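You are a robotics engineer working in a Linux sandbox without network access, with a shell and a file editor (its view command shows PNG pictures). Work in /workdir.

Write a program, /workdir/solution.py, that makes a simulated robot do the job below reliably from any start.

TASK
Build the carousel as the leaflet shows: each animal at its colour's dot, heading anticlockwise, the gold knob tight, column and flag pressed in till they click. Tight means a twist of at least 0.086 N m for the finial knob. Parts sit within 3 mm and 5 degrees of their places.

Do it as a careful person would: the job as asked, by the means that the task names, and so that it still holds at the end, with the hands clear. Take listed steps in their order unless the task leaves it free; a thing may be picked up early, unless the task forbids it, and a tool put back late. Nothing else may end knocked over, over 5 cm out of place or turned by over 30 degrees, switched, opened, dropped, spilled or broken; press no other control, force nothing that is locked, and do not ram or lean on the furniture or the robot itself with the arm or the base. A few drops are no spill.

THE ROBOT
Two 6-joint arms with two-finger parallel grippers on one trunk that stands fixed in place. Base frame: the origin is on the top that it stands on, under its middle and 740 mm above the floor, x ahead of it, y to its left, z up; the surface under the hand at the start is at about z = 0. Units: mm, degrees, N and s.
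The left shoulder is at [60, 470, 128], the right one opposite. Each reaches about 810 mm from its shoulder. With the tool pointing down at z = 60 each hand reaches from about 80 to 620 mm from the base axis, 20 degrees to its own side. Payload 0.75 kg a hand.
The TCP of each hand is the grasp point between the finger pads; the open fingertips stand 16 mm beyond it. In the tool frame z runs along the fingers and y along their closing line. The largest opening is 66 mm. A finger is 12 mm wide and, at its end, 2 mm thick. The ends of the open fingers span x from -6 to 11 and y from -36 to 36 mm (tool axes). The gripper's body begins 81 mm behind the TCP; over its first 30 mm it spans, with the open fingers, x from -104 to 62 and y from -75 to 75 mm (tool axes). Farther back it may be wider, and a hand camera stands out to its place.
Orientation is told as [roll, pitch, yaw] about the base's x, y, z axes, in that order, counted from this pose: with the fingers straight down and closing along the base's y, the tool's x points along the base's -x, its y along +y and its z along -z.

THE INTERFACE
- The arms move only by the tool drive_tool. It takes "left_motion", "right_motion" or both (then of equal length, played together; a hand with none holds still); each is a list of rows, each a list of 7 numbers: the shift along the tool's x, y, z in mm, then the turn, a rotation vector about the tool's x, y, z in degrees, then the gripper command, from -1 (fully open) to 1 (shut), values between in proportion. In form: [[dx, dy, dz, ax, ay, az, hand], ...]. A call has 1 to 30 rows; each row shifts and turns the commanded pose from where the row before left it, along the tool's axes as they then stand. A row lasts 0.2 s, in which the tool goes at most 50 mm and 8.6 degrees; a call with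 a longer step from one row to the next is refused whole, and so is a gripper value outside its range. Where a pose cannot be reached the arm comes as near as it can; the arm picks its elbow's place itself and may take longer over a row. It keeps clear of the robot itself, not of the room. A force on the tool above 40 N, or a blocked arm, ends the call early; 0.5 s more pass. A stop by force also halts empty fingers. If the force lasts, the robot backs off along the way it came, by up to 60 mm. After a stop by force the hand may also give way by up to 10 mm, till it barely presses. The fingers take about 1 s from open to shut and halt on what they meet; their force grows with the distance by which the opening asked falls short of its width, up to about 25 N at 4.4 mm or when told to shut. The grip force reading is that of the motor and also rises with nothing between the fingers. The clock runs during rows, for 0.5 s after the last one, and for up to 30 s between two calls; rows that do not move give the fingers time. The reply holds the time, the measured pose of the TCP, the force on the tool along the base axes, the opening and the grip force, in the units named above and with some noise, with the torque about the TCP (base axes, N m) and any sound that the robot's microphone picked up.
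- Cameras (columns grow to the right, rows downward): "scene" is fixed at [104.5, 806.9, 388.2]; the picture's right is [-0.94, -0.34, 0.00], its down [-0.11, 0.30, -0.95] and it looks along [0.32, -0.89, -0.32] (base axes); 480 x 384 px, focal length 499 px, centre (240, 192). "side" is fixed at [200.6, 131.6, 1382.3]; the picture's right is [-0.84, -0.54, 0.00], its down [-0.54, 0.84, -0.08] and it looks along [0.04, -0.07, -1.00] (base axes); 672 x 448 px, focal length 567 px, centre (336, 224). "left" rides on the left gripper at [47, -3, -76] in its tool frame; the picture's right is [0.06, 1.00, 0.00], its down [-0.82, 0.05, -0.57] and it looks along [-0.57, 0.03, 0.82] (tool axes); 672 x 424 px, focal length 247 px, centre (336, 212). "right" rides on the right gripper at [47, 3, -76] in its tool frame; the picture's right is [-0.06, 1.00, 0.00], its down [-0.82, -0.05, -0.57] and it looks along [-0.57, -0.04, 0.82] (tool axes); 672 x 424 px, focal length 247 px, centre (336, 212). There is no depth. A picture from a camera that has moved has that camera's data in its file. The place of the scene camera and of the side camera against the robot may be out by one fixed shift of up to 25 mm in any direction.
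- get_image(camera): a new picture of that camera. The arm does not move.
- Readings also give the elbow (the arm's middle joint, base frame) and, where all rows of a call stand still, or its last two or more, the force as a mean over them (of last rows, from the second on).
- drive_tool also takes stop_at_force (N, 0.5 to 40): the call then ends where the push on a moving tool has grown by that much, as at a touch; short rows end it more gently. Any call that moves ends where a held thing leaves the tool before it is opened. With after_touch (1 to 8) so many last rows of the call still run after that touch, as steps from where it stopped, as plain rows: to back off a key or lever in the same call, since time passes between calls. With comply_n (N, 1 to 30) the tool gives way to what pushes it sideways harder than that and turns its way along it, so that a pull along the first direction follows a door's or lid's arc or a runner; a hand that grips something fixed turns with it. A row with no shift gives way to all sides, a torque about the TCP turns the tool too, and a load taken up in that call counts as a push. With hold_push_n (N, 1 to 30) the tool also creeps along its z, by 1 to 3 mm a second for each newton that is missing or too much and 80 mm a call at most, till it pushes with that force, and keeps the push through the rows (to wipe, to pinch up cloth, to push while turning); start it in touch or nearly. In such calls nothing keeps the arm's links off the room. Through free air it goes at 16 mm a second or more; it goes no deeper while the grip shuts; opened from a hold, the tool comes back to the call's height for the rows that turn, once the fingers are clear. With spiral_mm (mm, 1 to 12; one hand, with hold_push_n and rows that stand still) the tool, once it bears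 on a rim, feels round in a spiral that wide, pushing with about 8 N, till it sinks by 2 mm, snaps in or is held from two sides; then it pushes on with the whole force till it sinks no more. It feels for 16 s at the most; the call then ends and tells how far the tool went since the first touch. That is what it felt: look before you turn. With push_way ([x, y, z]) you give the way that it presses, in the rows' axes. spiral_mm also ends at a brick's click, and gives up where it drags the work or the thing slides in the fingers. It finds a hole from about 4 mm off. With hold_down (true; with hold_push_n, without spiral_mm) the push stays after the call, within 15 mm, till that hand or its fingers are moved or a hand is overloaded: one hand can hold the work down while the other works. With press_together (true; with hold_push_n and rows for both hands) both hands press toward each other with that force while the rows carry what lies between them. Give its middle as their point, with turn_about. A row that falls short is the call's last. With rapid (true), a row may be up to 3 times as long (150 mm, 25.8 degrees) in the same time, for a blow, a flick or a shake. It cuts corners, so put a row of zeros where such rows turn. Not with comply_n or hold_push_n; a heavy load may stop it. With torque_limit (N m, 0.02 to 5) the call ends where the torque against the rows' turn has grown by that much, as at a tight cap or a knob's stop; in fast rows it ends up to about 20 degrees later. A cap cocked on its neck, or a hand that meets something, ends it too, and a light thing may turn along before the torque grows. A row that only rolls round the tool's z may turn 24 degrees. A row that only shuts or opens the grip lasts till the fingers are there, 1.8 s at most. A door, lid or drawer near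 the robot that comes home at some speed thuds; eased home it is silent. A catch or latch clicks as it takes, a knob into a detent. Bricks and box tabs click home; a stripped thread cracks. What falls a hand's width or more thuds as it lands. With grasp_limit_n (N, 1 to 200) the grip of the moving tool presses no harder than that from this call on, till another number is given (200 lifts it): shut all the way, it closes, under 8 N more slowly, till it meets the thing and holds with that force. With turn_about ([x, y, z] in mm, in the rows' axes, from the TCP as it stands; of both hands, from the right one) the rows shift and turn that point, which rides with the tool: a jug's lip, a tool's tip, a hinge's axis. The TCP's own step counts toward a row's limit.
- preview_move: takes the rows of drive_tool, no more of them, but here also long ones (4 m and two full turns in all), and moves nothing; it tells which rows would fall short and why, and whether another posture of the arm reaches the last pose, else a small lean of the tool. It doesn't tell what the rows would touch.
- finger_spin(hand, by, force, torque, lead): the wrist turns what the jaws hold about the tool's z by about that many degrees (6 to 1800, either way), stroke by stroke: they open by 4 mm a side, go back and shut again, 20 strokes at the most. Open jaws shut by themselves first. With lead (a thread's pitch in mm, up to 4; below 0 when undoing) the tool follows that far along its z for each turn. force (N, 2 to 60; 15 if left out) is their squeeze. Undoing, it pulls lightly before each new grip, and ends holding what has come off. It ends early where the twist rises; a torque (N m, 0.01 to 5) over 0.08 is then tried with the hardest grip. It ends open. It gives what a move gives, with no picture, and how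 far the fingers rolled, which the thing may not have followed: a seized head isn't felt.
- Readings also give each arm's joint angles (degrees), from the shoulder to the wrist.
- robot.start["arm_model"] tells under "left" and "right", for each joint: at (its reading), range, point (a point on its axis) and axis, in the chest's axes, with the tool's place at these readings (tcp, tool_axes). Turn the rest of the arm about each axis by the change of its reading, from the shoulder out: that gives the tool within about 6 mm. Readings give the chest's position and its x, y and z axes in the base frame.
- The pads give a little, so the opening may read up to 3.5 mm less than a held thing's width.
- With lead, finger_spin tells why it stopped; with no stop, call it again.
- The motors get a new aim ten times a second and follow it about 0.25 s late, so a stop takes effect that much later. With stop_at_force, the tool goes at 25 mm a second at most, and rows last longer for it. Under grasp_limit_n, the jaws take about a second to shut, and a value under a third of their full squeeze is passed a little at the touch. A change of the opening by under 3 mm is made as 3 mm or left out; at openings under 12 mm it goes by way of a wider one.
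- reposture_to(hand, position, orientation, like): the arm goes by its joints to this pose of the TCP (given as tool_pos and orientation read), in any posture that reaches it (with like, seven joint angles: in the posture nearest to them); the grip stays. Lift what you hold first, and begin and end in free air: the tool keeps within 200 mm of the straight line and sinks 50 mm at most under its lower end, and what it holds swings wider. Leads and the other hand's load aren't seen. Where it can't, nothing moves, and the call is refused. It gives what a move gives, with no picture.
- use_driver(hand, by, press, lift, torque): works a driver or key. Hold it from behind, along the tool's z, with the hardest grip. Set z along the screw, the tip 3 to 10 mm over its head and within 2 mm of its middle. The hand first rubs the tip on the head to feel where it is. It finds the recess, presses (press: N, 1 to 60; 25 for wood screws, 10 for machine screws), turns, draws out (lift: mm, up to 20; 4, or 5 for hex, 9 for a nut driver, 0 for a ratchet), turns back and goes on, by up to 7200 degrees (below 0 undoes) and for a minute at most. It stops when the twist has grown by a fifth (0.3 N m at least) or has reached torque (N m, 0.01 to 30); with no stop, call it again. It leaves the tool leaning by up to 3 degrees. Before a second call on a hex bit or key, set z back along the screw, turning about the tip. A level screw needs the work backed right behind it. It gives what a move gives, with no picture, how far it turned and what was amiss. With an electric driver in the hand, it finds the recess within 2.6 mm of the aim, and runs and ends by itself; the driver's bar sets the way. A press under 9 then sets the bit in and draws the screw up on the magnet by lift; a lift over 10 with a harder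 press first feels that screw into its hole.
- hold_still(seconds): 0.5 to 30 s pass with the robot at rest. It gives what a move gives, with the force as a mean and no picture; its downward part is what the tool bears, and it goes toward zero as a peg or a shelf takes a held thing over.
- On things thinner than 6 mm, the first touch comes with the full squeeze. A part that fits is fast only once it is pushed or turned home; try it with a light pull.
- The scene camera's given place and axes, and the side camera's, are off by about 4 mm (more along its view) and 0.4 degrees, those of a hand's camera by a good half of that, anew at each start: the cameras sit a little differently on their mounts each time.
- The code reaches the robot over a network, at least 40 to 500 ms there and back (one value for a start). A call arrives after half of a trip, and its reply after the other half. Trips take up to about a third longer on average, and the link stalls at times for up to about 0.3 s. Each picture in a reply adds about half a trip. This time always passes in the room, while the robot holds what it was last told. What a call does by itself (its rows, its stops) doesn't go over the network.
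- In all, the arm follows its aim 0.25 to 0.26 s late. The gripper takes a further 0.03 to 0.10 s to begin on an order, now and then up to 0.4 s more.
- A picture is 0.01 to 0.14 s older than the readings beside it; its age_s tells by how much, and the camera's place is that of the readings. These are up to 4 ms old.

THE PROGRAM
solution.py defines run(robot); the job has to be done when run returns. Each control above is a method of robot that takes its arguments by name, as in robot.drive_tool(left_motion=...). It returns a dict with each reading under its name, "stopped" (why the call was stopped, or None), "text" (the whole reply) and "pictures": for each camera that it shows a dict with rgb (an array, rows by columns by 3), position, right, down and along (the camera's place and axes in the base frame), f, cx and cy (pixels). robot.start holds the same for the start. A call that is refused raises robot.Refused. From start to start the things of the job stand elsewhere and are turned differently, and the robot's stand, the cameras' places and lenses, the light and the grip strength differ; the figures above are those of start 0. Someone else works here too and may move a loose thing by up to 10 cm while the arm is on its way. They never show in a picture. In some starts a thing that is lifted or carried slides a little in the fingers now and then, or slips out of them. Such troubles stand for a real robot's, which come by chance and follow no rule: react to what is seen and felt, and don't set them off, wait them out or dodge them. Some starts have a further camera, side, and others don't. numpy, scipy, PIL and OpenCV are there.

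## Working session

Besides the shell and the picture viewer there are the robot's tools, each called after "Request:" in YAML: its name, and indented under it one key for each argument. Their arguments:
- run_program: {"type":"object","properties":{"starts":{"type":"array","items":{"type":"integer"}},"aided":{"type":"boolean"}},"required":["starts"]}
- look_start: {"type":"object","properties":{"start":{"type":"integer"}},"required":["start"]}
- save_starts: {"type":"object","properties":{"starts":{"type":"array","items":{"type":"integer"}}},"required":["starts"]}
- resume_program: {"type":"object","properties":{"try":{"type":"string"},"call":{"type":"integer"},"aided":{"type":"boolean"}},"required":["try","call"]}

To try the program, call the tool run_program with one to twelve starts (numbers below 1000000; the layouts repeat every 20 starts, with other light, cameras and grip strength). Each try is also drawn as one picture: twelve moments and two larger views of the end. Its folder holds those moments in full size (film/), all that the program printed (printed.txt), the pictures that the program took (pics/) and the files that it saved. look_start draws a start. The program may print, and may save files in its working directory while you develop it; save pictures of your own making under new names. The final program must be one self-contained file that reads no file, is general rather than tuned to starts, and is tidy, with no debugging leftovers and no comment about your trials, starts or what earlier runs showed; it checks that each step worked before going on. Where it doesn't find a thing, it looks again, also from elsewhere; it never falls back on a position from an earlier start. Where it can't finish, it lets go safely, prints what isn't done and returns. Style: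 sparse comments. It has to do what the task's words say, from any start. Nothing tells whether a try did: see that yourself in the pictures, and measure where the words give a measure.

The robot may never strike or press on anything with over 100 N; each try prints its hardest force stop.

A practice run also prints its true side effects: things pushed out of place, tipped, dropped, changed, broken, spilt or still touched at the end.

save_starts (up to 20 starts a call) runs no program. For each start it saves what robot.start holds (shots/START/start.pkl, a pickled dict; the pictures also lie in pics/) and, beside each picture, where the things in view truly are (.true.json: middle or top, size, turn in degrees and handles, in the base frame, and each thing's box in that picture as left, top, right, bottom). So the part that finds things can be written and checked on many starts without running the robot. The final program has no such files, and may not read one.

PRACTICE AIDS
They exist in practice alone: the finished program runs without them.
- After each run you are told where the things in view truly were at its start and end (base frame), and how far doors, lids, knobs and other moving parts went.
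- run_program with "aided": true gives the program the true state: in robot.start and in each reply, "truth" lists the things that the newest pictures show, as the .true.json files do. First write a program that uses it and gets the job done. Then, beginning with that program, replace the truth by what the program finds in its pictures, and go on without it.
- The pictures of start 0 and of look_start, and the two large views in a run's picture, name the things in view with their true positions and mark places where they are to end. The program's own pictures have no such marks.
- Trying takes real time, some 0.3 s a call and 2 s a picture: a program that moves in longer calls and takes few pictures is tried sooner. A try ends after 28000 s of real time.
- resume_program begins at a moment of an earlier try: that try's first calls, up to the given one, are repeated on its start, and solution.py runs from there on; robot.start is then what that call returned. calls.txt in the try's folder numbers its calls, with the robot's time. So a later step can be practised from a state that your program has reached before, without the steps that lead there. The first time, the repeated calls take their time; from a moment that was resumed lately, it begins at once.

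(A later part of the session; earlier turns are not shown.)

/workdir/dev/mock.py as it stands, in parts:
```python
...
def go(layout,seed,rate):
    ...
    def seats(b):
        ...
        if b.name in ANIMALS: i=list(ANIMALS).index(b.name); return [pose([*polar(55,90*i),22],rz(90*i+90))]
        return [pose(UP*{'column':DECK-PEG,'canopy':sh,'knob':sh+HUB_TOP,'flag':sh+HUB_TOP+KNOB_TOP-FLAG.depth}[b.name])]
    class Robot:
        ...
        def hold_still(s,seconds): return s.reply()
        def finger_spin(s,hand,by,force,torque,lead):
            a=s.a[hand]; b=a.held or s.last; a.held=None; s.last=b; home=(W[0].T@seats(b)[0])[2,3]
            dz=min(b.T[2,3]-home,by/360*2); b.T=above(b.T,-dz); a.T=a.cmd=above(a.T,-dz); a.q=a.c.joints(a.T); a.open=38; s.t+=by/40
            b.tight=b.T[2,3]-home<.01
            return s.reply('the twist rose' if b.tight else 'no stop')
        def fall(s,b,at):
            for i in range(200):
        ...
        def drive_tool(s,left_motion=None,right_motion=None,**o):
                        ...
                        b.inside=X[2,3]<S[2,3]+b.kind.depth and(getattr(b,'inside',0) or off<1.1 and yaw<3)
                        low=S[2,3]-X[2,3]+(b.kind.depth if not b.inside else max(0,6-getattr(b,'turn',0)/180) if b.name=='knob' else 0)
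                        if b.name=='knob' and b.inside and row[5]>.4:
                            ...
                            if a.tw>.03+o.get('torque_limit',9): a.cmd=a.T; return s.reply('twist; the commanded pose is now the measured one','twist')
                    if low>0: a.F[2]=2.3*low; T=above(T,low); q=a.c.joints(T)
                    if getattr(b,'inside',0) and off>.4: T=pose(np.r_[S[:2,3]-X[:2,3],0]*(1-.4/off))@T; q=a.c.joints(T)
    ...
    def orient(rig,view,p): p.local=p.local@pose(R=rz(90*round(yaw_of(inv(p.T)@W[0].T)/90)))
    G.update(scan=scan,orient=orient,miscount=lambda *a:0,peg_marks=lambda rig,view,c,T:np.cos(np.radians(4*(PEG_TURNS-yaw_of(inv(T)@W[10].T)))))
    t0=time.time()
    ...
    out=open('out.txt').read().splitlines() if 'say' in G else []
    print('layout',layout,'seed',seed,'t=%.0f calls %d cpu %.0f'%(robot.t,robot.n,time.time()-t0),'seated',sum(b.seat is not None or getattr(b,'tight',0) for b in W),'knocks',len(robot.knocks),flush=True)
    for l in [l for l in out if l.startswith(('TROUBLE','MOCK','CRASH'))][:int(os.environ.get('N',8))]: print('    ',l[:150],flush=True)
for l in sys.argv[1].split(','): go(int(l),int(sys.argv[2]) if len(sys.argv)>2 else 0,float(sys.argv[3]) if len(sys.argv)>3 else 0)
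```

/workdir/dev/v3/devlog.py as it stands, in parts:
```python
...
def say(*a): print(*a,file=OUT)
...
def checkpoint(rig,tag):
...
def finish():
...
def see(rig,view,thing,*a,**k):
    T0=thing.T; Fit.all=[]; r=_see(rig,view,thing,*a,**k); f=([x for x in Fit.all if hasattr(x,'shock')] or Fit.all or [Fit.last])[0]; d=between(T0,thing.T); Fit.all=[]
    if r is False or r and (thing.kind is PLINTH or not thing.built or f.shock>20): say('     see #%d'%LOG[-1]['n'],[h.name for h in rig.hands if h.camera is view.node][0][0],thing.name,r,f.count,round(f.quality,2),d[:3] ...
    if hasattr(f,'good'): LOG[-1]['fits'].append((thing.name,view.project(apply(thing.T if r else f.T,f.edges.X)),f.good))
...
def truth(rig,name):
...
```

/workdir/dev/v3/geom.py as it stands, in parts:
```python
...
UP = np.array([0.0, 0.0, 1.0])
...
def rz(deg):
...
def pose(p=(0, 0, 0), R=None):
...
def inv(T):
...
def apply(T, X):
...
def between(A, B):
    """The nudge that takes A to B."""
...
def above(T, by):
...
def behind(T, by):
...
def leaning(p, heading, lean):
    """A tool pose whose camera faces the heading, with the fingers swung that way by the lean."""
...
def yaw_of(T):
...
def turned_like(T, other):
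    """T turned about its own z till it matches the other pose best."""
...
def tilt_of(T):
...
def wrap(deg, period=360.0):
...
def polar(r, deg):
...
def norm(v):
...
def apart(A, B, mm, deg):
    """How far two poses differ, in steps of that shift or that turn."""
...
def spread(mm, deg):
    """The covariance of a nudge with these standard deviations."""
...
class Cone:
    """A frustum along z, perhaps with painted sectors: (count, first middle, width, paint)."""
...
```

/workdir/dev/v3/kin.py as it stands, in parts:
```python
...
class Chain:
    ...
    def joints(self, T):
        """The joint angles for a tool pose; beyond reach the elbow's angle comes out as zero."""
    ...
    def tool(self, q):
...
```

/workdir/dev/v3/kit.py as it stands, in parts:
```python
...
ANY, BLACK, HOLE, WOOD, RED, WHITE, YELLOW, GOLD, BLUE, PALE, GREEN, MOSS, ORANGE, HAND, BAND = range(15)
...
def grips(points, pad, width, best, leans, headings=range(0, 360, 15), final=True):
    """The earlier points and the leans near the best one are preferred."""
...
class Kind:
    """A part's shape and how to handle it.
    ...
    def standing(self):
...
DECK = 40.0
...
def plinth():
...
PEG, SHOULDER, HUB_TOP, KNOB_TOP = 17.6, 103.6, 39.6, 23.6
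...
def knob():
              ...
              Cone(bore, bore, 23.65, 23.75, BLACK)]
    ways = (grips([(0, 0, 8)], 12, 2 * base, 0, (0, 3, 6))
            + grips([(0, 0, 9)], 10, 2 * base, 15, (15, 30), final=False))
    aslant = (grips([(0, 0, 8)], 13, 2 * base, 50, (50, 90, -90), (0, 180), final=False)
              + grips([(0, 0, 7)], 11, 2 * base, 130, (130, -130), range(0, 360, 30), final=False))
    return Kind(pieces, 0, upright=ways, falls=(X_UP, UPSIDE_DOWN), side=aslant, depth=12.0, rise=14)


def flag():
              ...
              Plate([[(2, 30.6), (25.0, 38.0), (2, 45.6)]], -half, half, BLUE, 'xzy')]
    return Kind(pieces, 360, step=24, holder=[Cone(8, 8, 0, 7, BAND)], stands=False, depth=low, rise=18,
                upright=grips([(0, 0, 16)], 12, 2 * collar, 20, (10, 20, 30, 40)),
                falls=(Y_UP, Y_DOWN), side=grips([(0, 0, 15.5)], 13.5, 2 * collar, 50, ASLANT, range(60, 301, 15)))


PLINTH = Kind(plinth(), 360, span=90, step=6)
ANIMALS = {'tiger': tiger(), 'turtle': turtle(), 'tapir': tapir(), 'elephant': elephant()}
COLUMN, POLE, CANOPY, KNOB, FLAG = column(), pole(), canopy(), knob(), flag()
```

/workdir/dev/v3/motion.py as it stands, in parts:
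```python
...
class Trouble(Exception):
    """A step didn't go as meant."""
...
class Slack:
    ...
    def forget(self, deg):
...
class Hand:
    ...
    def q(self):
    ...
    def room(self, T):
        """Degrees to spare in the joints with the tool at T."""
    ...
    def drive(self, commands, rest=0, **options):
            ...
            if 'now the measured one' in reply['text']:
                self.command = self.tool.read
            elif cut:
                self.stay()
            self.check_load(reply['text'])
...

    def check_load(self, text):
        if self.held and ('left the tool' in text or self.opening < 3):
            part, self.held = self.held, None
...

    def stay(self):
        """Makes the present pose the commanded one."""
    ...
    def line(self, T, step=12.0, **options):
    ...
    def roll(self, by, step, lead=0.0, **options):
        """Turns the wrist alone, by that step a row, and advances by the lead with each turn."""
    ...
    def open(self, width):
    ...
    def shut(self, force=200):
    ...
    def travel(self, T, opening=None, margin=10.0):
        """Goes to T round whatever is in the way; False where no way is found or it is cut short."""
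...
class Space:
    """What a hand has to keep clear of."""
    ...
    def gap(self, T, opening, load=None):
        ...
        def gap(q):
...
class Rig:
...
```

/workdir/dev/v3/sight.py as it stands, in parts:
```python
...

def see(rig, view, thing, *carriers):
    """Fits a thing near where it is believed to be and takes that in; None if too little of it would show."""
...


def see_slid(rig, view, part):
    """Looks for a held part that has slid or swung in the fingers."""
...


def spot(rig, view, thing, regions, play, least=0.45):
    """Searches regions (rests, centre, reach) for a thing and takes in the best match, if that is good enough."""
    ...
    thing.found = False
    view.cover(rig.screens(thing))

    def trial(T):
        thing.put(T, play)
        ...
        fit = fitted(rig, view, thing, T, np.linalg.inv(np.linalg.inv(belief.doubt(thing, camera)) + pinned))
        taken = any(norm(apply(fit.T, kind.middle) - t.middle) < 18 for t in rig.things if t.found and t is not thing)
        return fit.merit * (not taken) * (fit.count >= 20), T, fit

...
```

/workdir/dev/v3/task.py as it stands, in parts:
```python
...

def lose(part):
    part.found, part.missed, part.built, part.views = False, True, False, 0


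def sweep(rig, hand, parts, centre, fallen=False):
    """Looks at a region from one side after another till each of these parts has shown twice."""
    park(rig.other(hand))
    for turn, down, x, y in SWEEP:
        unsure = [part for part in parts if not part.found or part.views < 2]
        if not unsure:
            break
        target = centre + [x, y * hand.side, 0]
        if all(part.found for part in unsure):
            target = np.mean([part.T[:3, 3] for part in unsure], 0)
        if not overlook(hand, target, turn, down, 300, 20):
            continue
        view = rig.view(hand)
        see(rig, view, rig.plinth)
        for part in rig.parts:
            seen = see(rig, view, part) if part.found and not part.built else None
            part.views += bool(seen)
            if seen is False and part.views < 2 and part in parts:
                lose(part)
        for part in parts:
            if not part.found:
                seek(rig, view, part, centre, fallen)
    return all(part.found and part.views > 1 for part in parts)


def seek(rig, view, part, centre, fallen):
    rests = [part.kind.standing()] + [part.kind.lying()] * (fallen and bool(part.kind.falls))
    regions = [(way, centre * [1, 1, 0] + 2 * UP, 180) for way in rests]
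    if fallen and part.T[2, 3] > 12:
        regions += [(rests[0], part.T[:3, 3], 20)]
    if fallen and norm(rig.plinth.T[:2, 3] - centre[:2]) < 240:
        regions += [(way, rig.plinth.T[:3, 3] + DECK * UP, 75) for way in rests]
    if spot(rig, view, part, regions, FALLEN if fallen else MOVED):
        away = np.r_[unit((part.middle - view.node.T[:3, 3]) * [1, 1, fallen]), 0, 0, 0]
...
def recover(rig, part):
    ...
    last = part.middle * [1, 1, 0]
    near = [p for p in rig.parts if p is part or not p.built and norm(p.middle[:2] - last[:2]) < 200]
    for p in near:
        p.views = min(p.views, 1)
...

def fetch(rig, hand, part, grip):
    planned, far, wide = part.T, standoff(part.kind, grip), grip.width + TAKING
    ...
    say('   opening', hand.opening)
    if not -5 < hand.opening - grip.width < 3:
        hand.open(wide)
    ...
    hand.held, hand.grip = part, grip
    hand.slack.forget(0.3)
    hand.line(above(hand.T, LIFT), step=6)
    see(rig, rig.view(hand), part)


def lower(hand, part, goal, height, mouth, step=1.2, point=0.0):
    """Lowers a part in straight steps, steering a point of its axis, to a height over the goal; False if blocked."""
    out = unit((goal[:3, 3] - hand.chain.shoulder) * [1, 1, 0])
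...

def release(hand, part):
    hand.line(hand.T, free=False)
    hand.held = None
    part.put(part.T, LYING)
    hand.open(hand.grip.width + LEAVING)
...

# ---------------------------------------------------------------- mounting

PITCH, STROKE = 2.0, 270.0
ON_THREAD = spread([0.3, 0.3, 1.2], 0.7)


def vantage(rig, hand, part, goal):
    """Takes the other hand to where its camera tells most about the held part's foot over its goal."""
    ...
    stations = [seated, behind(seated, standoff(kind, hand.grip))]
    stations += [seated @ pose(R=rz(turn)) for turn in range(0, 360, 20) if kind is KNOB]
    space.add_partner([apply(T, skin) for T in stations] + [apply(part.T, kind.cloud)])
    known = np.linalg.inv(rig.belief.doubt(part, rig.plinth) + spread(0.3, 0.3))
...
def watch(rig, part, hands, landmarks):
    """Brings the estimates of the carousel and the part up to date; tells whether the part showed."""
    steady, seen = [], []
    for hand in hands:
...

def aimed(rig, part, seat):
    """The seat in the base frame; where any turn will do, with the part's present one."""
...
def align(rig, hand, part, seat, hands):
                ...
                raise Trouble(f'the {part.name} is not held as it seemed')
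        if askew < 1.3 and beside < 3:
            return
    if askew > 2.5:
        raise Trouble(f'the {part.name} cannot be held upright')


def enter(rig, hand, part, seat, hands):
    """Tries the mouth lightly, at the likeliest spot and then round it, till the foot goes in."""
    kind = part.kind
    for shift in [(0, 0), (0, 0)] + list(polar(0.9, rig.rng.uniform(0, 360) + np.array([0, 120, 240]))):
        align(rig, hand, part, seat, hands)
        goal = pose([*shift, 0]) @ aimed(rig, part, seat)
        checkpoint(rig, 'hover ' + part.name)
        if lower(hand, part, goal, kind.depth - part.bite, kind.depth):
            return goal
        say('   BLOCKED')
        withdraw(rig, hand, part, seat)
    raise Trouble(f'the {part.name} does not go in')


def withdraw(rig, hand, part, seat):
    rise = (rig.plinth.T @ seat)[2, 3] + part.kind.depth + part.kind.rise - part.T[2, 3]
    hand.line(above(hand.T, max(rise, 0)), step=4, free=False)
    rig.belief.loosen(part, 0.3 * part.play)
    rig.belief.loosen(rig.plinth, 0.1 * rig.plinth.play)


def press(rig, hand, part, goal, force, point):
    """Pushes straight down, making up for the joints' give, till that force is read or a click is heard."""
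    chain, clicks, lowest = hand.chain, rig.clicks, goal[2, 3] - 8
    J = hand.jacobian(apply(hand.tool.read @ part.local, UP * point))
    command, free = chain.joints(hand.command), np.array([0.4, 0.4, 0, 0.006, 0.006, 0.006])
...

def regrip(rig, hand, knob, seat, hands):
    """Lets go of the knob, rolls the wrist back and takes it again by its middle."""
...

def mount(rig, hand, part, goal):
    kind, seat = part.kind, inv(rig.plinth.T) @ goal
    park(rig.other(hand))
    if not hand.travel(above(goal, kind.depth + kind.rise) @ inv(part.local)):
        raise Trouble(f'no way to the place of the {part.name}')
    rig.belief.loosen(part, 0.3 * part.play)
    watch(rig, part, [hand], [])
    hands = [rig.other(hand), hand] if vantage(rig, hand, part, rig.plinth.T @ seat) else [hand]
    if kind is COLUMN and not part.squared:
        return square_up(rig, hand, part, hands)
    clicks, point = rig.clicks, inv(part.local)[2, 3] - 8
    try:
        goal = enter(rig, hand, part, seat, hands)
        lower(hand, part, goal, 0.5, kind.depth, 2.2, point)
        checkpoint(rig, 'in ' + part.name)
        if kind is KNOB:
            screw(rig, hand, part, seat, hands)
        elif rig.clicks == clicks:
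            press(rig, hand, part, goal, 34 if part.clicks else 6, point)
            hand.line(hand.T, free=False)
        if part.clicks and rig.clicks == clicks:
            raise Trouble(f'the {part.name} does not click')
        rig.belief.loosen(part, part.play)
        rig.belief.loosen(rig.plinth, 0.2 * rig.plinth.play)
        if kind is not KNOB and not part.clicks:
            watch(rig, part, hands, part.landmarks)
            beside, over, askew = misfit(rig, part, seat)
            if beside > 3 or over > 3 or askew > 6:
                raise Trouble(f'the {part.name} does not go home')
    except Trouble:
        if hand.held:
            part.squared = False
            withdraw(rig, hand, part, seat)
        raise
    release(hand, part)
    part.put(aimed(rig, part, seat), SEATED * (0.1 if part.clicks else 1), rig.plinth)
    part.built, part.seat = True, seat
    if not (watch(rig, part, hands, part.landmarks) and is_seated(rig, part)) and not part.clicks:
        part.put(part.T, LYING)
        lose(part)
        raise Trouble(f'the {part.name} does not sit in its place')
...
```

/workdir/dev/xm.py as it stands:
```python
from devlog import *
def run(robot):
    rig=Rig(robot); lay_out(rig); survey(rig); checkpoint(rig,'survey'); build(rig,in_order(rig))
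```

```bash
cd /workdir/dev && python3 - <<'EOF'
import re
def sub(f,a,b,n=1):
    s=open(f).read(); assert s.count(a)>=1,(f,a); open(f,'w').write(s.replace(a,b) if n==0 else s.replace(a,b,n))
def cut(f,a,b,new):
    s=open(f).read(); i=s.index(a); j=s.index(b,i) if b else len(s); open(f,'w').write(s[:i]+new+s[j:])

# kit
cut('kit.py',"    ways = (grips([(0, 0, 8)], 12, 2 * base, 0, (0, 3, 6))","    aslant =","    ways = grips([(0, 0, 9)], 11, 2 * base, 10, (0, 10, 20, 30))\n")
sub('kit.py',"side=aslant, depth=12.0, rise=14)","side=aslant, depth=6.0, rise=16)")
sub('kit.py',"    return Kind(pieces, 360, step=24, holder=[Cone(8, 8, 0, 7, BAND)], stands=False, depth=low, rise=18,\n                upright=grips([(0, 0, 16)], 12, 2 * collar, 20, (10, 20, 30, 40)),\n",
"""    by_stick = [grip for lean in (10, 20, 30, 40, -10, -20, -30)
                for grip in grips([(0, 0, 20.6 + polar(1, abs(lean)) @ [5, 7])], 11, 2 * stick, 20, [lean], [0, 180])]
    return Kind(pieces, 360, step=24, holder=[Cone(8, 8, 0, 7, BAND)], stands=False, depth=low, rise=18, upright=by_stick,
""")

# motion
sub('motion.py',"self.opening < 3):","self.opening < 2):")
sub('motion.py',"""        self.command = self.tool.read
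        self.rig.call('reposture_to', hand=self.name, **self.posture)
""","""        read = self.tool.read
        self.rig.call('reposture_to', hand=self.name, **self.posture)
        self.command = read
""")

# sight
cut('sight.py','def see(rig, view, thing, *carriers):','def see_slid','''def agreement(rig, view, thing, T):
    """The share of a thing's borders that the view shows just where they would be at T."""
    edges = Edges(view, thing.pieces, T, rig.screens(thing))
    if len(edges) < 12:
        return 0.0
    offset, found = edges.match(view, view.project(apply(T, edges.X)), 3)
    return found @ np.exp(-0.5 * offset ** 2) / (len(edges) + 8)


def see(rig, view, thing, carriers=(), witnesses=()):
    """Fits a thing near where it is believed to be and takes that in; None if too little of it would show.

    Where the fit is at odds with the belief, the thing or its carriers have moved, if the witnesses' views agree.
    """
    belief, camera, loose = rig.belief, view.node, (thing, *carriers)
    known, doubt = belief.doubt(thing, camera), belief.doubt(thing, camera, loose)
    fit = fitted(rig, view, thing, thing.T, known)
    if fit.quality < 0.8:
        wide = fitted(rig, view, thing, thing.T, doubt)
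        fit = wide if wide.merit > fit.merit + 0.05 else fit
    if fit.count < 25:
        return None
    for twin in () if thing.built else thing.kind.twins:
        turned = fitted(rig, view, thing, fit.T @ twin, doubt)
        if turned.merit > max(fit.merit + 0.15, 0.55):
            thing.local, fit = thing.local @ twin, turned
    if fit.quality < 0.45:
        return False
    away = between(thing.T, fit.seen)
    shock = away @ np.linalg.solve(np.eye(6) + fit.info @ known, fit.info @ away)
    fit.shock = shock  # dbg
    if shock > 40:
        gain = sum(agreement(rig, v, thing, fit.T) - agreement(rig, v, thing, thing.T) for v in witnesses or [view])
        fit.gain = gain  # dbg
        if gain < 0.06:
            return True
        for node in loose:
            belief.loosen(node, node.play)
    belief.update(thing, camera, fit.seen, fit.info)
    return True


''')
sub('sight.py',"def spot(rig, view, thing, regions, play, least=0.45):","def spot(rig, view, thing, regions, play, least=0.45, decoys=()):")
sub('sight.py',"    view.cover(rig.screens(thing))\n","    view.cover(rig.screens(thing))\n    others = [other.middle for other in rig.things if other.found] + list(decoys)\n")
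sub('sight.py',"        taken = any(norm(apply(fit.T, kind.middle) - t.middle) < 18 for t in rig.things if t.found and t is not thing)\n","        taken = any(norm(apply(fit.T, kind.middle) - middle) < 18 for middle in others)\n")
sub('devlog.py',"'chi %.0f'%getattr(f,'shock',-1))","'chi %.0f'%getattr(f,'shock',-1),'gain %.2f'%f.gain if hasattr(f,'gain') else '')")

# task
cut('task.py','def lose(part):','    rests = [part.kind.standing()]','''def lose(part):
    part.put(part.T, LYING)
    part.found, part.missed, part.built, part.squared, part.views = False, True, False, False, 0


def sweep(rig, hand, parts, centre, fallen=False):
    """Looks at a region from one side after another till each of these parts has shown twice."""
    park(rig.other(hand))
    decoys = []
    for turn, down, x, y in SWEEP:
        unsure = [part for part in parts if not part.found or part.views < 2]
        if not unsure:
            break
        target, focus = centre + [x, y * hand.side, 0], unsure[0] if fallen and unsure[0].found else None
        if focus:
            target = focus.middle
        elif all(part.found for part in unsure):
            target = np.mean([part.T[:3, 3] for part in unsure], 0)
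        if not overlook(hand, target, turn, down, 220 if focus else 300, 20):
            continue
        view = rig.view(hand)
        see(rig, view, rig.plinth)
        for part in [part for part in rig.parts if part.found and not part.built]:
            seen = see(rig, view, part)
            part.views += bool(seen)
            if part in unsure and (seen is False or seen is None and part is focus):
                decoys += [part.middle] * (part is focus)
                lose(part)
        for part in parts:
            if not part.found:
                seek(rig, view, part, centre, fallen, decoys)


def seek(rig, view, part, centre, fallen, decoys):
''')
sub('task.py',"FALLEN if fallen else MOVED):","FALLEN if fallen else MOVED, decoys=decoys):")
sub('task.py',"    near = [p for p in rig.parts if p is part or not p.built and norm(p.middle[:2] - last[:2]) < 200]\n",
              "    near = [part] + [p for p in rig.parts if p is not part and not p.built and norm(p.middle[:2] - last[:2]) < 200]\n")
sub('task.py',"def fetch(rig, hand, part, grip):","def take(rig, hand, part, grip):")
sub('task.py',"    if not -5 < hand.opening - grip.width < 3:","    if not max(2, grip.width - 5) < hand.opening < grip.width + 3:")
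sub('task.py',"""    hand.slack.forget(0.3)
    hand.line(above(hand.T, LIFT), step=6)
""","""    hand.slack.forget(0.3)


def fetch(rig, hand, part, grip):
    take(rig, hand, part, grip)
    hand.line(above(hand.T, LIFT), step=6)
""")
sub('task.py',"""def release(hand, part):
    hand.line(hand.T, free=False)
""","""def release(hand, part):
    hand.stay()
""")
sub('task.py',"""    release(hand, part)
    part.views = 2
""","""    release(hand, part)
    part.put(pose([*(part.T - goal)[:2, 3], 0]) @ goal, LYING if tilt_of(goal) > 45 else STANDING)
    part.views = 2
""")
sub('task.py',"""PITCH, STROKE = 2.0, 270.0
ON_THREAD = spread([0.3, 0.3, 1.2], 0.7)


""","")
sub('task.py',"""    stations += [seated @ pose(R=rz(turn)) for turn in range(0, 360, 20) if kind is KNOB]
""","")
cut('task.py',"    steady, seen = [], []","def aimed(","""    views = [rig.view(hand) for hand in hands]

    def shows(thing, carriers=()):
        return any([see(rig, view, thing, carriers, views) for view in views])

    base = shows(rig.plinth)
    steady = [base] + [shows(mark, [] if base else [rig.plinth]) for mark in landmarks[1:]]
    seen = shows(part)
    if hands[-1].held is part and not seen and not see_slid(rig, views[-1], part):
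        raise Trouble(f'the {part.name} does not show in the hand')
    if landmarks and not any(steady):
        rig.plinth.found = False
        raise Trouble('the carousel is not where it was')
    return seen


""")
cut('task.py',"        if askew < 1.3 and beside < 3:","def withdraw(",'''        if askew < 1.3 and beside < 3:
            break
    if askew > 2.5:
        raise Trouble(f'the {part.name} cannot be held upright')
    if Space(hand, [part], alone=True).gap(aimed(rig, part, seat) @ inv(part.local), hand.opening) < 0:
        raise Trouble(f'the hand has no room to put the {part.name} in')


def enter(rig, hand, part, seat, hands):
    """Tries the mouth lightly, at the likeliest pose and then round it, till the foot goes in."""
    kind = part.kind
    probes = [pose(R=rz(turn)) for turn in ((0, -2.5, 2.5, -5, 5) if kind is COLUMN else (0, 0))]
    probes += [pose([*shift, 0]) for shift in polar(0.9, rig.rng.uniform(0, 360) + np.array([0, 120, 240]))]
    for probe in probes:
        align(rig, hand, part, seat @ probe, hands)
        goal = aimed(rig, part, seat @ probe)
        checkpoint(rig, 'hover ' + part.name)
        if lower(hand, part, goal, kind.depth - part.bite, kind.depth):
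            return goal
        say('   BLOCKED')
        withdraw(rig, hand, part, seat)
    raise Trouble(f'the {part.name} does not go in')


''')
cut('task.py',"def press(rig","    J = hand.jacobian",'''def press(rig, hand, part, goal, force):
    """Pushes straight down, making up for the joints' give, till that force is read or a click is heard."""
    chain, clicks, lowest, point = hand.chain, rig.clicks, goal[2, 3] - 8, inv(part.local)[2, 3] - 8
''')
cut('task.py',"def regrip(rig",None,'''def mount(rig, hand, part, goal):
    kind, seat = part.kind, inv(rig.plinth.T) @ goal
    park(rig.other(hand))
    if not hand.travel(above(goal, kind.depth + kind.rise) @ inv(part.local)):
        raise Trouble(f'no way to the place of the {part.name}')
    rig.belief.loosen(part, 0.3 * part.play)
    watch(rig, part, [hand], [])
    hands = [rig.other(hand), hand] if vantage(rig, hand, part, rig.plinth.T @ seat) else [hand]
    if kind is COLUMN and not part.squared:
        return square_up(rig, hand, part, hands)
    clicks = rig.clicks
    try:
        goal = enter(rig, hand, part, seat, hands)
        lower(hand, part, goal, 0.5, kind.depth, 2.2, inv(part.local)[2, 3] - 8)
        checkpoint(rig, 'in ' + part.name)
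        if rig.clicks == clicks:
            press(rig, hand, part, goal, FIRM if part.clicks else LIGHT)
        part.fast |= part.clicks and rig.clicks > clicks
        if not (part.clicks and part.fast):
            check_depth(rig, hand, part, seat, hands)
    except Trouble:
        if hand.held:
            part.squared = False
            withdraw(rig, hand, part, seat)
        raise
    release(hand, part)
    count_in(rig, part, seat)
    if not (watch(rig, part, hands, part.landmarks) and is_seated(rig, part, seat) or part.clicks and part.fast):
        lose(part)
        raise Trouble(f'the {part.name} does not sit in its place')


def check_depth(rig, hand, part, seat, hands):
    hand.stay()
    rig.belief.loosen(part, part.play)
    rig.belief.loosen(rig.plinth, 0.2 * rig.plinth.play)
    watch(rig, part, hands, part.landmarks)
    beside, over, askew = misfit(rig, part, seat)
    if beside > 5 or over > 3.5 or askew > 8:
        raise Trouble(f'the {part.name} does not go home')


def count_in(rig, part, seat):
    part.put(aimed(rig, part, seat), SEATED * (0.1 if part.clicks and part.fast else 1), rig.plinth)
    part.built, part.seat = True, seat


def is_seated(rig, part, seat):
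    beside, over, askew = misfit(rig, part, seat)
    if part.kind is KNOB:
        over -= np.clip(over, -THREAD, 0)
    return np.hypot(beside, over) < 2.8 and askew < 4.5


def press_home(rig, part):
    """Takes a part that is in its seat but hasn't clicked, and presses it again."""
    _, hand, grip, _ = Planner(rig, part).moves([part.T], [(0, part.T)], True)[0]
    if not hand:
        raise Trouble(f'neither hand can press the {part.name}')
    clicks, goal = rig.clicks, part.T
    take(rig, hand, part, grip)
    try:
        press(rig, hand, part, turned_like(goal, part.T), FIRM)
    finally:
        part.fast = rig.clicks > clicks
        release(hand, part)
        count_in(rig, part, part.seat)
    if not part.fast:
        raise Trouble(f'the {part.name} does not click')


# ---------------------------------------------------------------- screwing

PITCH, STROKE, TIGHT = 2.0, 270.0, 0.16
KNOB_PAD, KNOB_CLEAR = 12.0, 16.0


def on_knob(hand, knob, lean, roll):
    point = apply(knob.T, UP * 9)
    return behind(leaning(point, bearing(hand, point), lean), KNOB_PAD) @ pose(R=rz(roll))


def stance(rig, knob):
    """The hand that can stand most nearly upright over the knob, and its lean."""
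    hands = sorted(rig.hands, key=lambda hand: norm(hand.chain.shoulder - knob.middle))
    for lean, hand in itertools.product(np.arange(0, 12, 1.0), hands):
        T = on_knob(hand, knob, lean, 0)
        if hand.room(T) > 6 and hand.room(above(T, KNOB_CLEAR)) > 1:
            return hand, lean
    raise Trouble('neither hand can stand over the knob')


def twist_up(hand):
    """Turns on degree by degree; tells whether the twist gets to tight. The reading has the wrist's friction in it."""
    for squeeze in (12, 20):
        for _ in range(6):
            hand.roll(1, 1, rest=2, grasp_limit_n=squeeze)
            say('   nudge %.1f twist %.2f' % (np.degrees(hand.q[5]), hand.twist), hand.force)
            if hand.twist >= TIGHT:
                return True
        if hand.twist < 0.1:
            break
    return False


def stroke(hand, knob, wide):
    """Grips the knob, turns it as far as the wrist or the thread goes and lets go; True if it got tight."""
    try:
        hand.stay()
        hand.shut(12)
        say('   opening', hand.opening)
        if not 24 < hand.opening < 31.5:
            lose(knob)
            raise Trouble('the knob is not between the fingers')
        for _ in range(20):
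            left = STROKE / 2 - np.degrees(hand.q[5])
            if left < 3:
                break
            free = hand.roll(min(left, 20), 5, PITCH, torque_limit=0.1, grasp_limit_n=12)
            say('   roll', free, '%.0f twist %.2f' % (np.degrees(hand.q[5]), hand.twist), hand.force)
            if (not free or hand.twist > 0.13) and twist_up(hand):
                hand.stay()
                return True
        hand.stay()
        return False
    finally:
        hand.open(wide)
        hand.line(above(hand.T, KNOB_CLEAR), step=4, free=False)


def tighten(rig, knob):
    hand, lean = stance(rig, knob)
    say('stance', hand.name, lean)
    wide, rises = KNOB.upright_grips[0].width + 14, 0
    park(rig.other(hand))
    if not hand.travel(behind(on_knob(hand, knob, lean + 10, -STROKE / 2), 35), wide):
        raise Trouble('no way to the knob')
    watch(rig, knob, [hand], knob.landmarks)
    hand.line(above(on_knob(hand, knob, lean, -STROKE / 2), KNOB_CLEAR), step=6)
    for _ in range(9):
        watch(rig, knob, [hand], knob.landmarks)
        T = on_knob(hand, knob, lean, -STROKE / 2)
        hand.line(above(T, 8), step=4)
        lower(hand, hand, T, 0, 0, point=KNOB_PAD)
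        tight = stroke(hand, knob, wide)
        truth(rig, 'knob'); truth(rig, 'plinth')  # dbg
        over = misfit(rig, knob, knob.seat)[1] - PITCH * (np.degrees(hand.q[5]) + STROKE / 2) / 360
        knob.put(above(aimed(rig, knob, knob.seat), np.clip(over, -THREAD, 0)), SEATED, rig.plinth)
        rig.belief.loosen(rig.plinth, 0.3 * rig.plinth.play)
        if tight:
            watch(rig, knob, [hand], knob.landmarks)
            rises += 1
            knob.fast = misfit(rig, knob, knob.seat)[1] < 2 - THREAD or rises > 1
            if knob.fast:
                return
        hand.roll(-STROKE / 2 - np.degrees(hand.q[5]), 8)
    raise Trouble('the knob does not get tight')


# ---------------------------------------------------------------- the job

class Part(Thing):
    """It goes to any turn of its seat that looks the same; bite is the depth that tells that it has entered."""

    def __init__(self, rig, name, kind, side, seat, landmarks=(), period=None, clicks=False, bite=4.5):
        super().__init__(rig.belief, name, kind)
        self.period = kind.period if period is None else period
        self.side, self.clicks, self.bite, self.fast = side, clicks, bite, not clicks and kind is not KNOB
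        self.seats = [seat @ pose(R=rz(yaw)) for yaw in range(0, 360, self.period or 15)]
        self.landmarks, self.views = [rig.plinth, *landmarks], 0
        self.seat, self.squared, self.marks = None, False, 0
        rig.things.append(self)
        rig.parts.append(self)

    @property
    def spins(self):
        """Its turn doesn't matter, or isn't known."""
        return not self.period or self.kind is COLUMN and not self.squared

    @property
    def done(self):
        return self.built and self.fast


def lay_out(rig):
    """The parts in the leaflet's order."""
    rig.plinth = Thing(rig.belief, 'plinth', PLINTH)
    rig.plinth.local, rig.plinth.built = pose([290, 20, 0]), True
    rig.things.append(rig.plinth)
    shoulder = DECK - PEG + SHOULDER
    column = Part(rig, 'column', COLUMN, -1, pose(UP * (DECK - PEG)), period=90, clicks=True)
    for k, (name, kind) in enumerate(ANIMALS.items()):
        Part(rig, name, kind, 1, pose([*polar(55, 90 * k), DECK - kind.depth], rz(90 * k + 90)))
    for k in range(4):
        Part(rig, 'pole', POLE, 1, pose([*polar(75, 90 * k + 45), DECK - POLE.depth]))
    canopy = rig.canopy = Part(rig, 'canopy', CANOPY, -1, pose(UP * shoulder), [column])
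    knob = Part(rig, 'knob', KNOB, -1, pose(UP * (shoulder + HUB_TOP + THREAD)), [column, canopy], bite=4.0)
    Part(rig, 'flag', FLAG, -1, pose(UP * (shoulder + HUB_TOP + KNOB_TOP - FLAG.depth)), [canopy, knob],
         period=0, clicks=True, bite=3.5)


def in_order(rig):
    """Within a step of the leaflet, the place farthest from the left arm comes first."""
    def near(part):
        return -norm((rig.plinth.T @ part.seats[0])[:3, 3] - rig.left.chain.shoulder)

    parts = rig.parts
    return parts[:1] + sorted(parts[1:5], key=near) + sorted(parts[5:9], key=near) + parts[9:]


def advance(rig, part):
    """Does the next thing that the part needs."""
    if not rig.plinth.found:
        return find_carousel(rig)
    if not part.found:
        return recover(rig, part)
    if part.built:
        return tighten(rig, part) if part.kind is KNOB else press_home(rig, part)
    held = any(hand.held is part for hand in rig.hands)
    if not held and part.seat is not None and is_seated(rig, part, part.seat):
        return count_in(rig, part, part.seat)
    seats = [rig.plinth.T @ seat for seat in part.seats]
    if part.spins:
        seats = [seats[0] @ pose(R=rz(yaw)) for yaw in range(0, 360, 15)]
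    hand, grip, goal, final = Planner(rig, part).next_move(None if held else part.T, seats)
    say('plan', part.name, hand.name, 'held' if held else 'fetch', final, goal[:3, 3], 'lean %.0f' % (180 - tilt_of(goal @ grip.T)), 't=%.0f' % rig.time)
    if not held:
        fetch(rig, hand, part, grip)
    elif final:
        mount(rig, hand, part, goal)
    else:
        set_down(rig, hand, part, goal)


def attempt(step, *arguments):
    """Tells whether a step went through."""
    try:
        step(*arguments)
    except (Trouble, np.linalg.LinAlgError) as trouble:
        say('TROUBLE', trouble)
        print(trouble)
        return False
    return True


def build(rig, parts):
    """Goes through the parts in turn; False where one can't be got into its place."""
    for part in parts:
        troubles = 0
        for _ in range(40):
            if part.done or troubles > 9:
                break
            troubles += not attempt(advance, rig, part)
        if not part.built:
            return False
        checkpoint(rig, 'done ' + part.name)
    return True


def inspect(rig, parts):
    """Looks at the carousel from four sides; a part that isn't in its seat counts as lost."""
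    shown = {part: [] for part in parts if part.built}
    for hand in rig.hands:
        park(rig.other(hand))
        for turn in (-30, 30):
            if overlook(hand, rig.plinth.T[:3, 3] + 90 * UP, turn, 30, 250):
                view = rig.view(hand)
                if not see(rig, view, rig.plinth):
                    find_carousel(rig)
                    continue
                for part, record in shown.items():
                    record.append(see(rig, view, part))
    for part, record in shown.items():
        say('inspect', part.name, record)
        if not is_seated(rig, part, part.seat) if any(record) else record.count(False) > 1:
            lose(part)


def put_aside(rig, hand):
    part = hand.held
    planner = Planner(rig, part)
    goal = planner.moves([None], [(0, rest) for rest in planner.rests(True)], False)[0][3]
    if goal is None or not attempt(set_down, rig, hand, part, goal) and hand.held:
        lower(hand, part, above(part.T, -part.T[2, 3] - 10), 0, 0, step=3)
        release(hand, part)


def assemble(rig):
    if not any(attempt(survey, rig) for _ in range(3)):
        return
    checkpoint(rig, 'survey')
    parts = in_order(rig)
    below, on_top = parts[:9], parts[9:]
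    if build(rig, below):
        attempt(inspect, rig, below[1:])
        if build(rig, below[1:] + on_top):
            attempt(inspect, rig, parts)


def finish_up(rig):
    for hand in rig.hands:
        if hand.held:
            attempt(put_aside, rig, hand)
    for hand in rig.hands:
        any(attempt(park, hand) for _ in range(3))
    undone = [part.name + (' (in place, but not fast)' if part.built else '') for part in rig.parts if not part.done]
    print('not done: ' + ', '.join(undone) if undone else 'the carousel is built')
''')
sub('task.py',"# ---------------------------------------------------------------- mounting\n\n","# ---------------------------------------------------------------- mounting\n\nLIGHT, FIRM = 6, 34\nTHREAD = 6.0\n\n\n")
open('xm.py','w').write('''from devlog import *
_sq=square_up
def square_up(rig,hand,column,hands):
    _sq(rig,hand,column,hands); say('   squared yaw',wrap(yaw_of(column.T),90)); truth(rig,'column')
def run(robot):
    try:
        rig=Rig(robot); lay_out(rig); assemble(rig); finish_up(rig); say('END t=%.0f'%rig.time,[p.name for p in rig.parts if not p.done])
    except Exception:
        import traceback; say('CRASH',traceback.format_exc()); print('CRASH')
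    finally: finish()
''')
sub('task.py',"        print(trouble)\n","")

# mock
sub('mock.py',"'knob':sh+HUB_TOP,","'knob':sh+HUB_TOP+6,")
cut('mock.py',"        def finger_spin(","        def fall(","")
cut('mock.py',"                        low=S[2,3]-X[2,3]+(b.kind.depth if not","                    if low>0: a.F[2]","""                        low=S[2,3]-X[2,3]+(b.kind.depth if not b.inside else 0)
                        if b.name=='knob' and b.inside:
                            if row[5]>.4 and norm(row[3:5])<1e-3: b.turn=getattr(b,'turn',0)+row[5]; a.tw=min(.22,max(0,b.turn-1080)*.03+.03); b.tight=a.tw>.13
                            down=min(6,getattr(b,'turn',0)/180); low-=down
                            if down: T=above(T,min(low,0)); q=a.c.joints(T); b.seat=S
""")
sub('mock.py',"                    a.held=None\n","                    a.held=None; a.tw=0\n")
sub('mock.py',"G.update(scan=scan,","G.update(agreement=lambda rig,view,t,T:float(apart(T,t.T,.01,.01)>1),scan=scan,")
sub('mock.py',"'seated',sum(b.seat is not None or getattr(b,'tight',0) for b in W)","'seated',sum(b.seat is not None for b in W),'fast',sum(getattr(b,'tight',0)+getattr(b,'snap',0) for b in W)")
sub('mock.py',"('TROUBLE','MOCK','CRASH')","('TROUBLE','MOCK','CRASH','stance')")
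EOF
export OMP_NUM_THREADS=1 OPENBLAS_NUM_THREADS=1
python3 build.py geom kin kit world motion sight plan task devlog xm && (timeout 550 python3 mock.py 17,3 > /tmp/a.txt 2>&1 & timeout 550 python3 mock.py 11,2 > /tmp/b.txt 2>&1; wait; cat /tmp/a.txt /tmp/b.txt)
```

```text
the carousel is built
layout 17 seed 0 t=1383 calls 780 cpu 217 seated 12 fast 3 knocks 1
     MOCK KNOCK right column -1.0 call 159
     stance right 4.0
the carousel is built
layout 3 seed 0 t=1269 calls 762 cpu 125 seated 12 fast 3 knocks 0
     stance left 0.0
the carousel is built
layout 11 seed 0 t=1339 calls 776 cpu 143 seated 12 fast 3 knocks 0
     stance left 0.0
the carousel is built
layout 2 seed 0 t=1304 calls 767 cpu 131 seated 12 fast 3 knocks 0
     stance left 2.0
```

```bash
cd /tmp/mock/17_0 && grep -n -B12 -A3 "KNOCK" out.txt | cut -c1-150
```

```text
169-   p   0.3 [-0.13 -0.07] [0.   0.01 0.04] [0. 0. 0.]
170-   P  -0.0 [0. 0. 8.]
171-     see #154 l plinth True 209 0.85 [0. 0. 0.] [-0.  0.  0.] chi 0 
172-     see #154 r plinth True 168 0.85 [-0. -0. -0.] [0. 0. 0.] chi 0 
173-     see #154 l elephant True 23 0.2 [0. 0. 0.] [ 0.  0. -0.] chi -1 
174-     see #154 r elephant True 53 0.2 [-0. -0. -0.] [ 0. -0.  0.] chi -1 
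175-   misfit [-0.21 -0.34 -0.  ] [-0.4   0.26 -0.04]
176-     see #159 l plinth True 213 0.85 [0. 0. 0.] [-0.  0. -0.] chi 0 
177-     see #159 r plinth True 202 0.85 [-0. -0. -0.] [0. 0. 0.] chi 0 
178-   misfit [-0.07 -0.17 -0.01] [ 0.12 -0.12  0.01]
179-== checkpoint 159 done elephant t=348
180-plan tiger left fetch True [400.09  14.64  22.  ] lean 40 t=348
181:MOCK KNOCK right column -1.0 call 159
182-     see #163 l tiger True 86 0.2 [-0.  0.  0.] [-0.  0. -0.] chi -1 
183-     see #165 l tiger True 118 0.2 [-0.  0.  0.] [0. 0. 0.] chi -1 
184-   miss [-0. -0.  0.]
```

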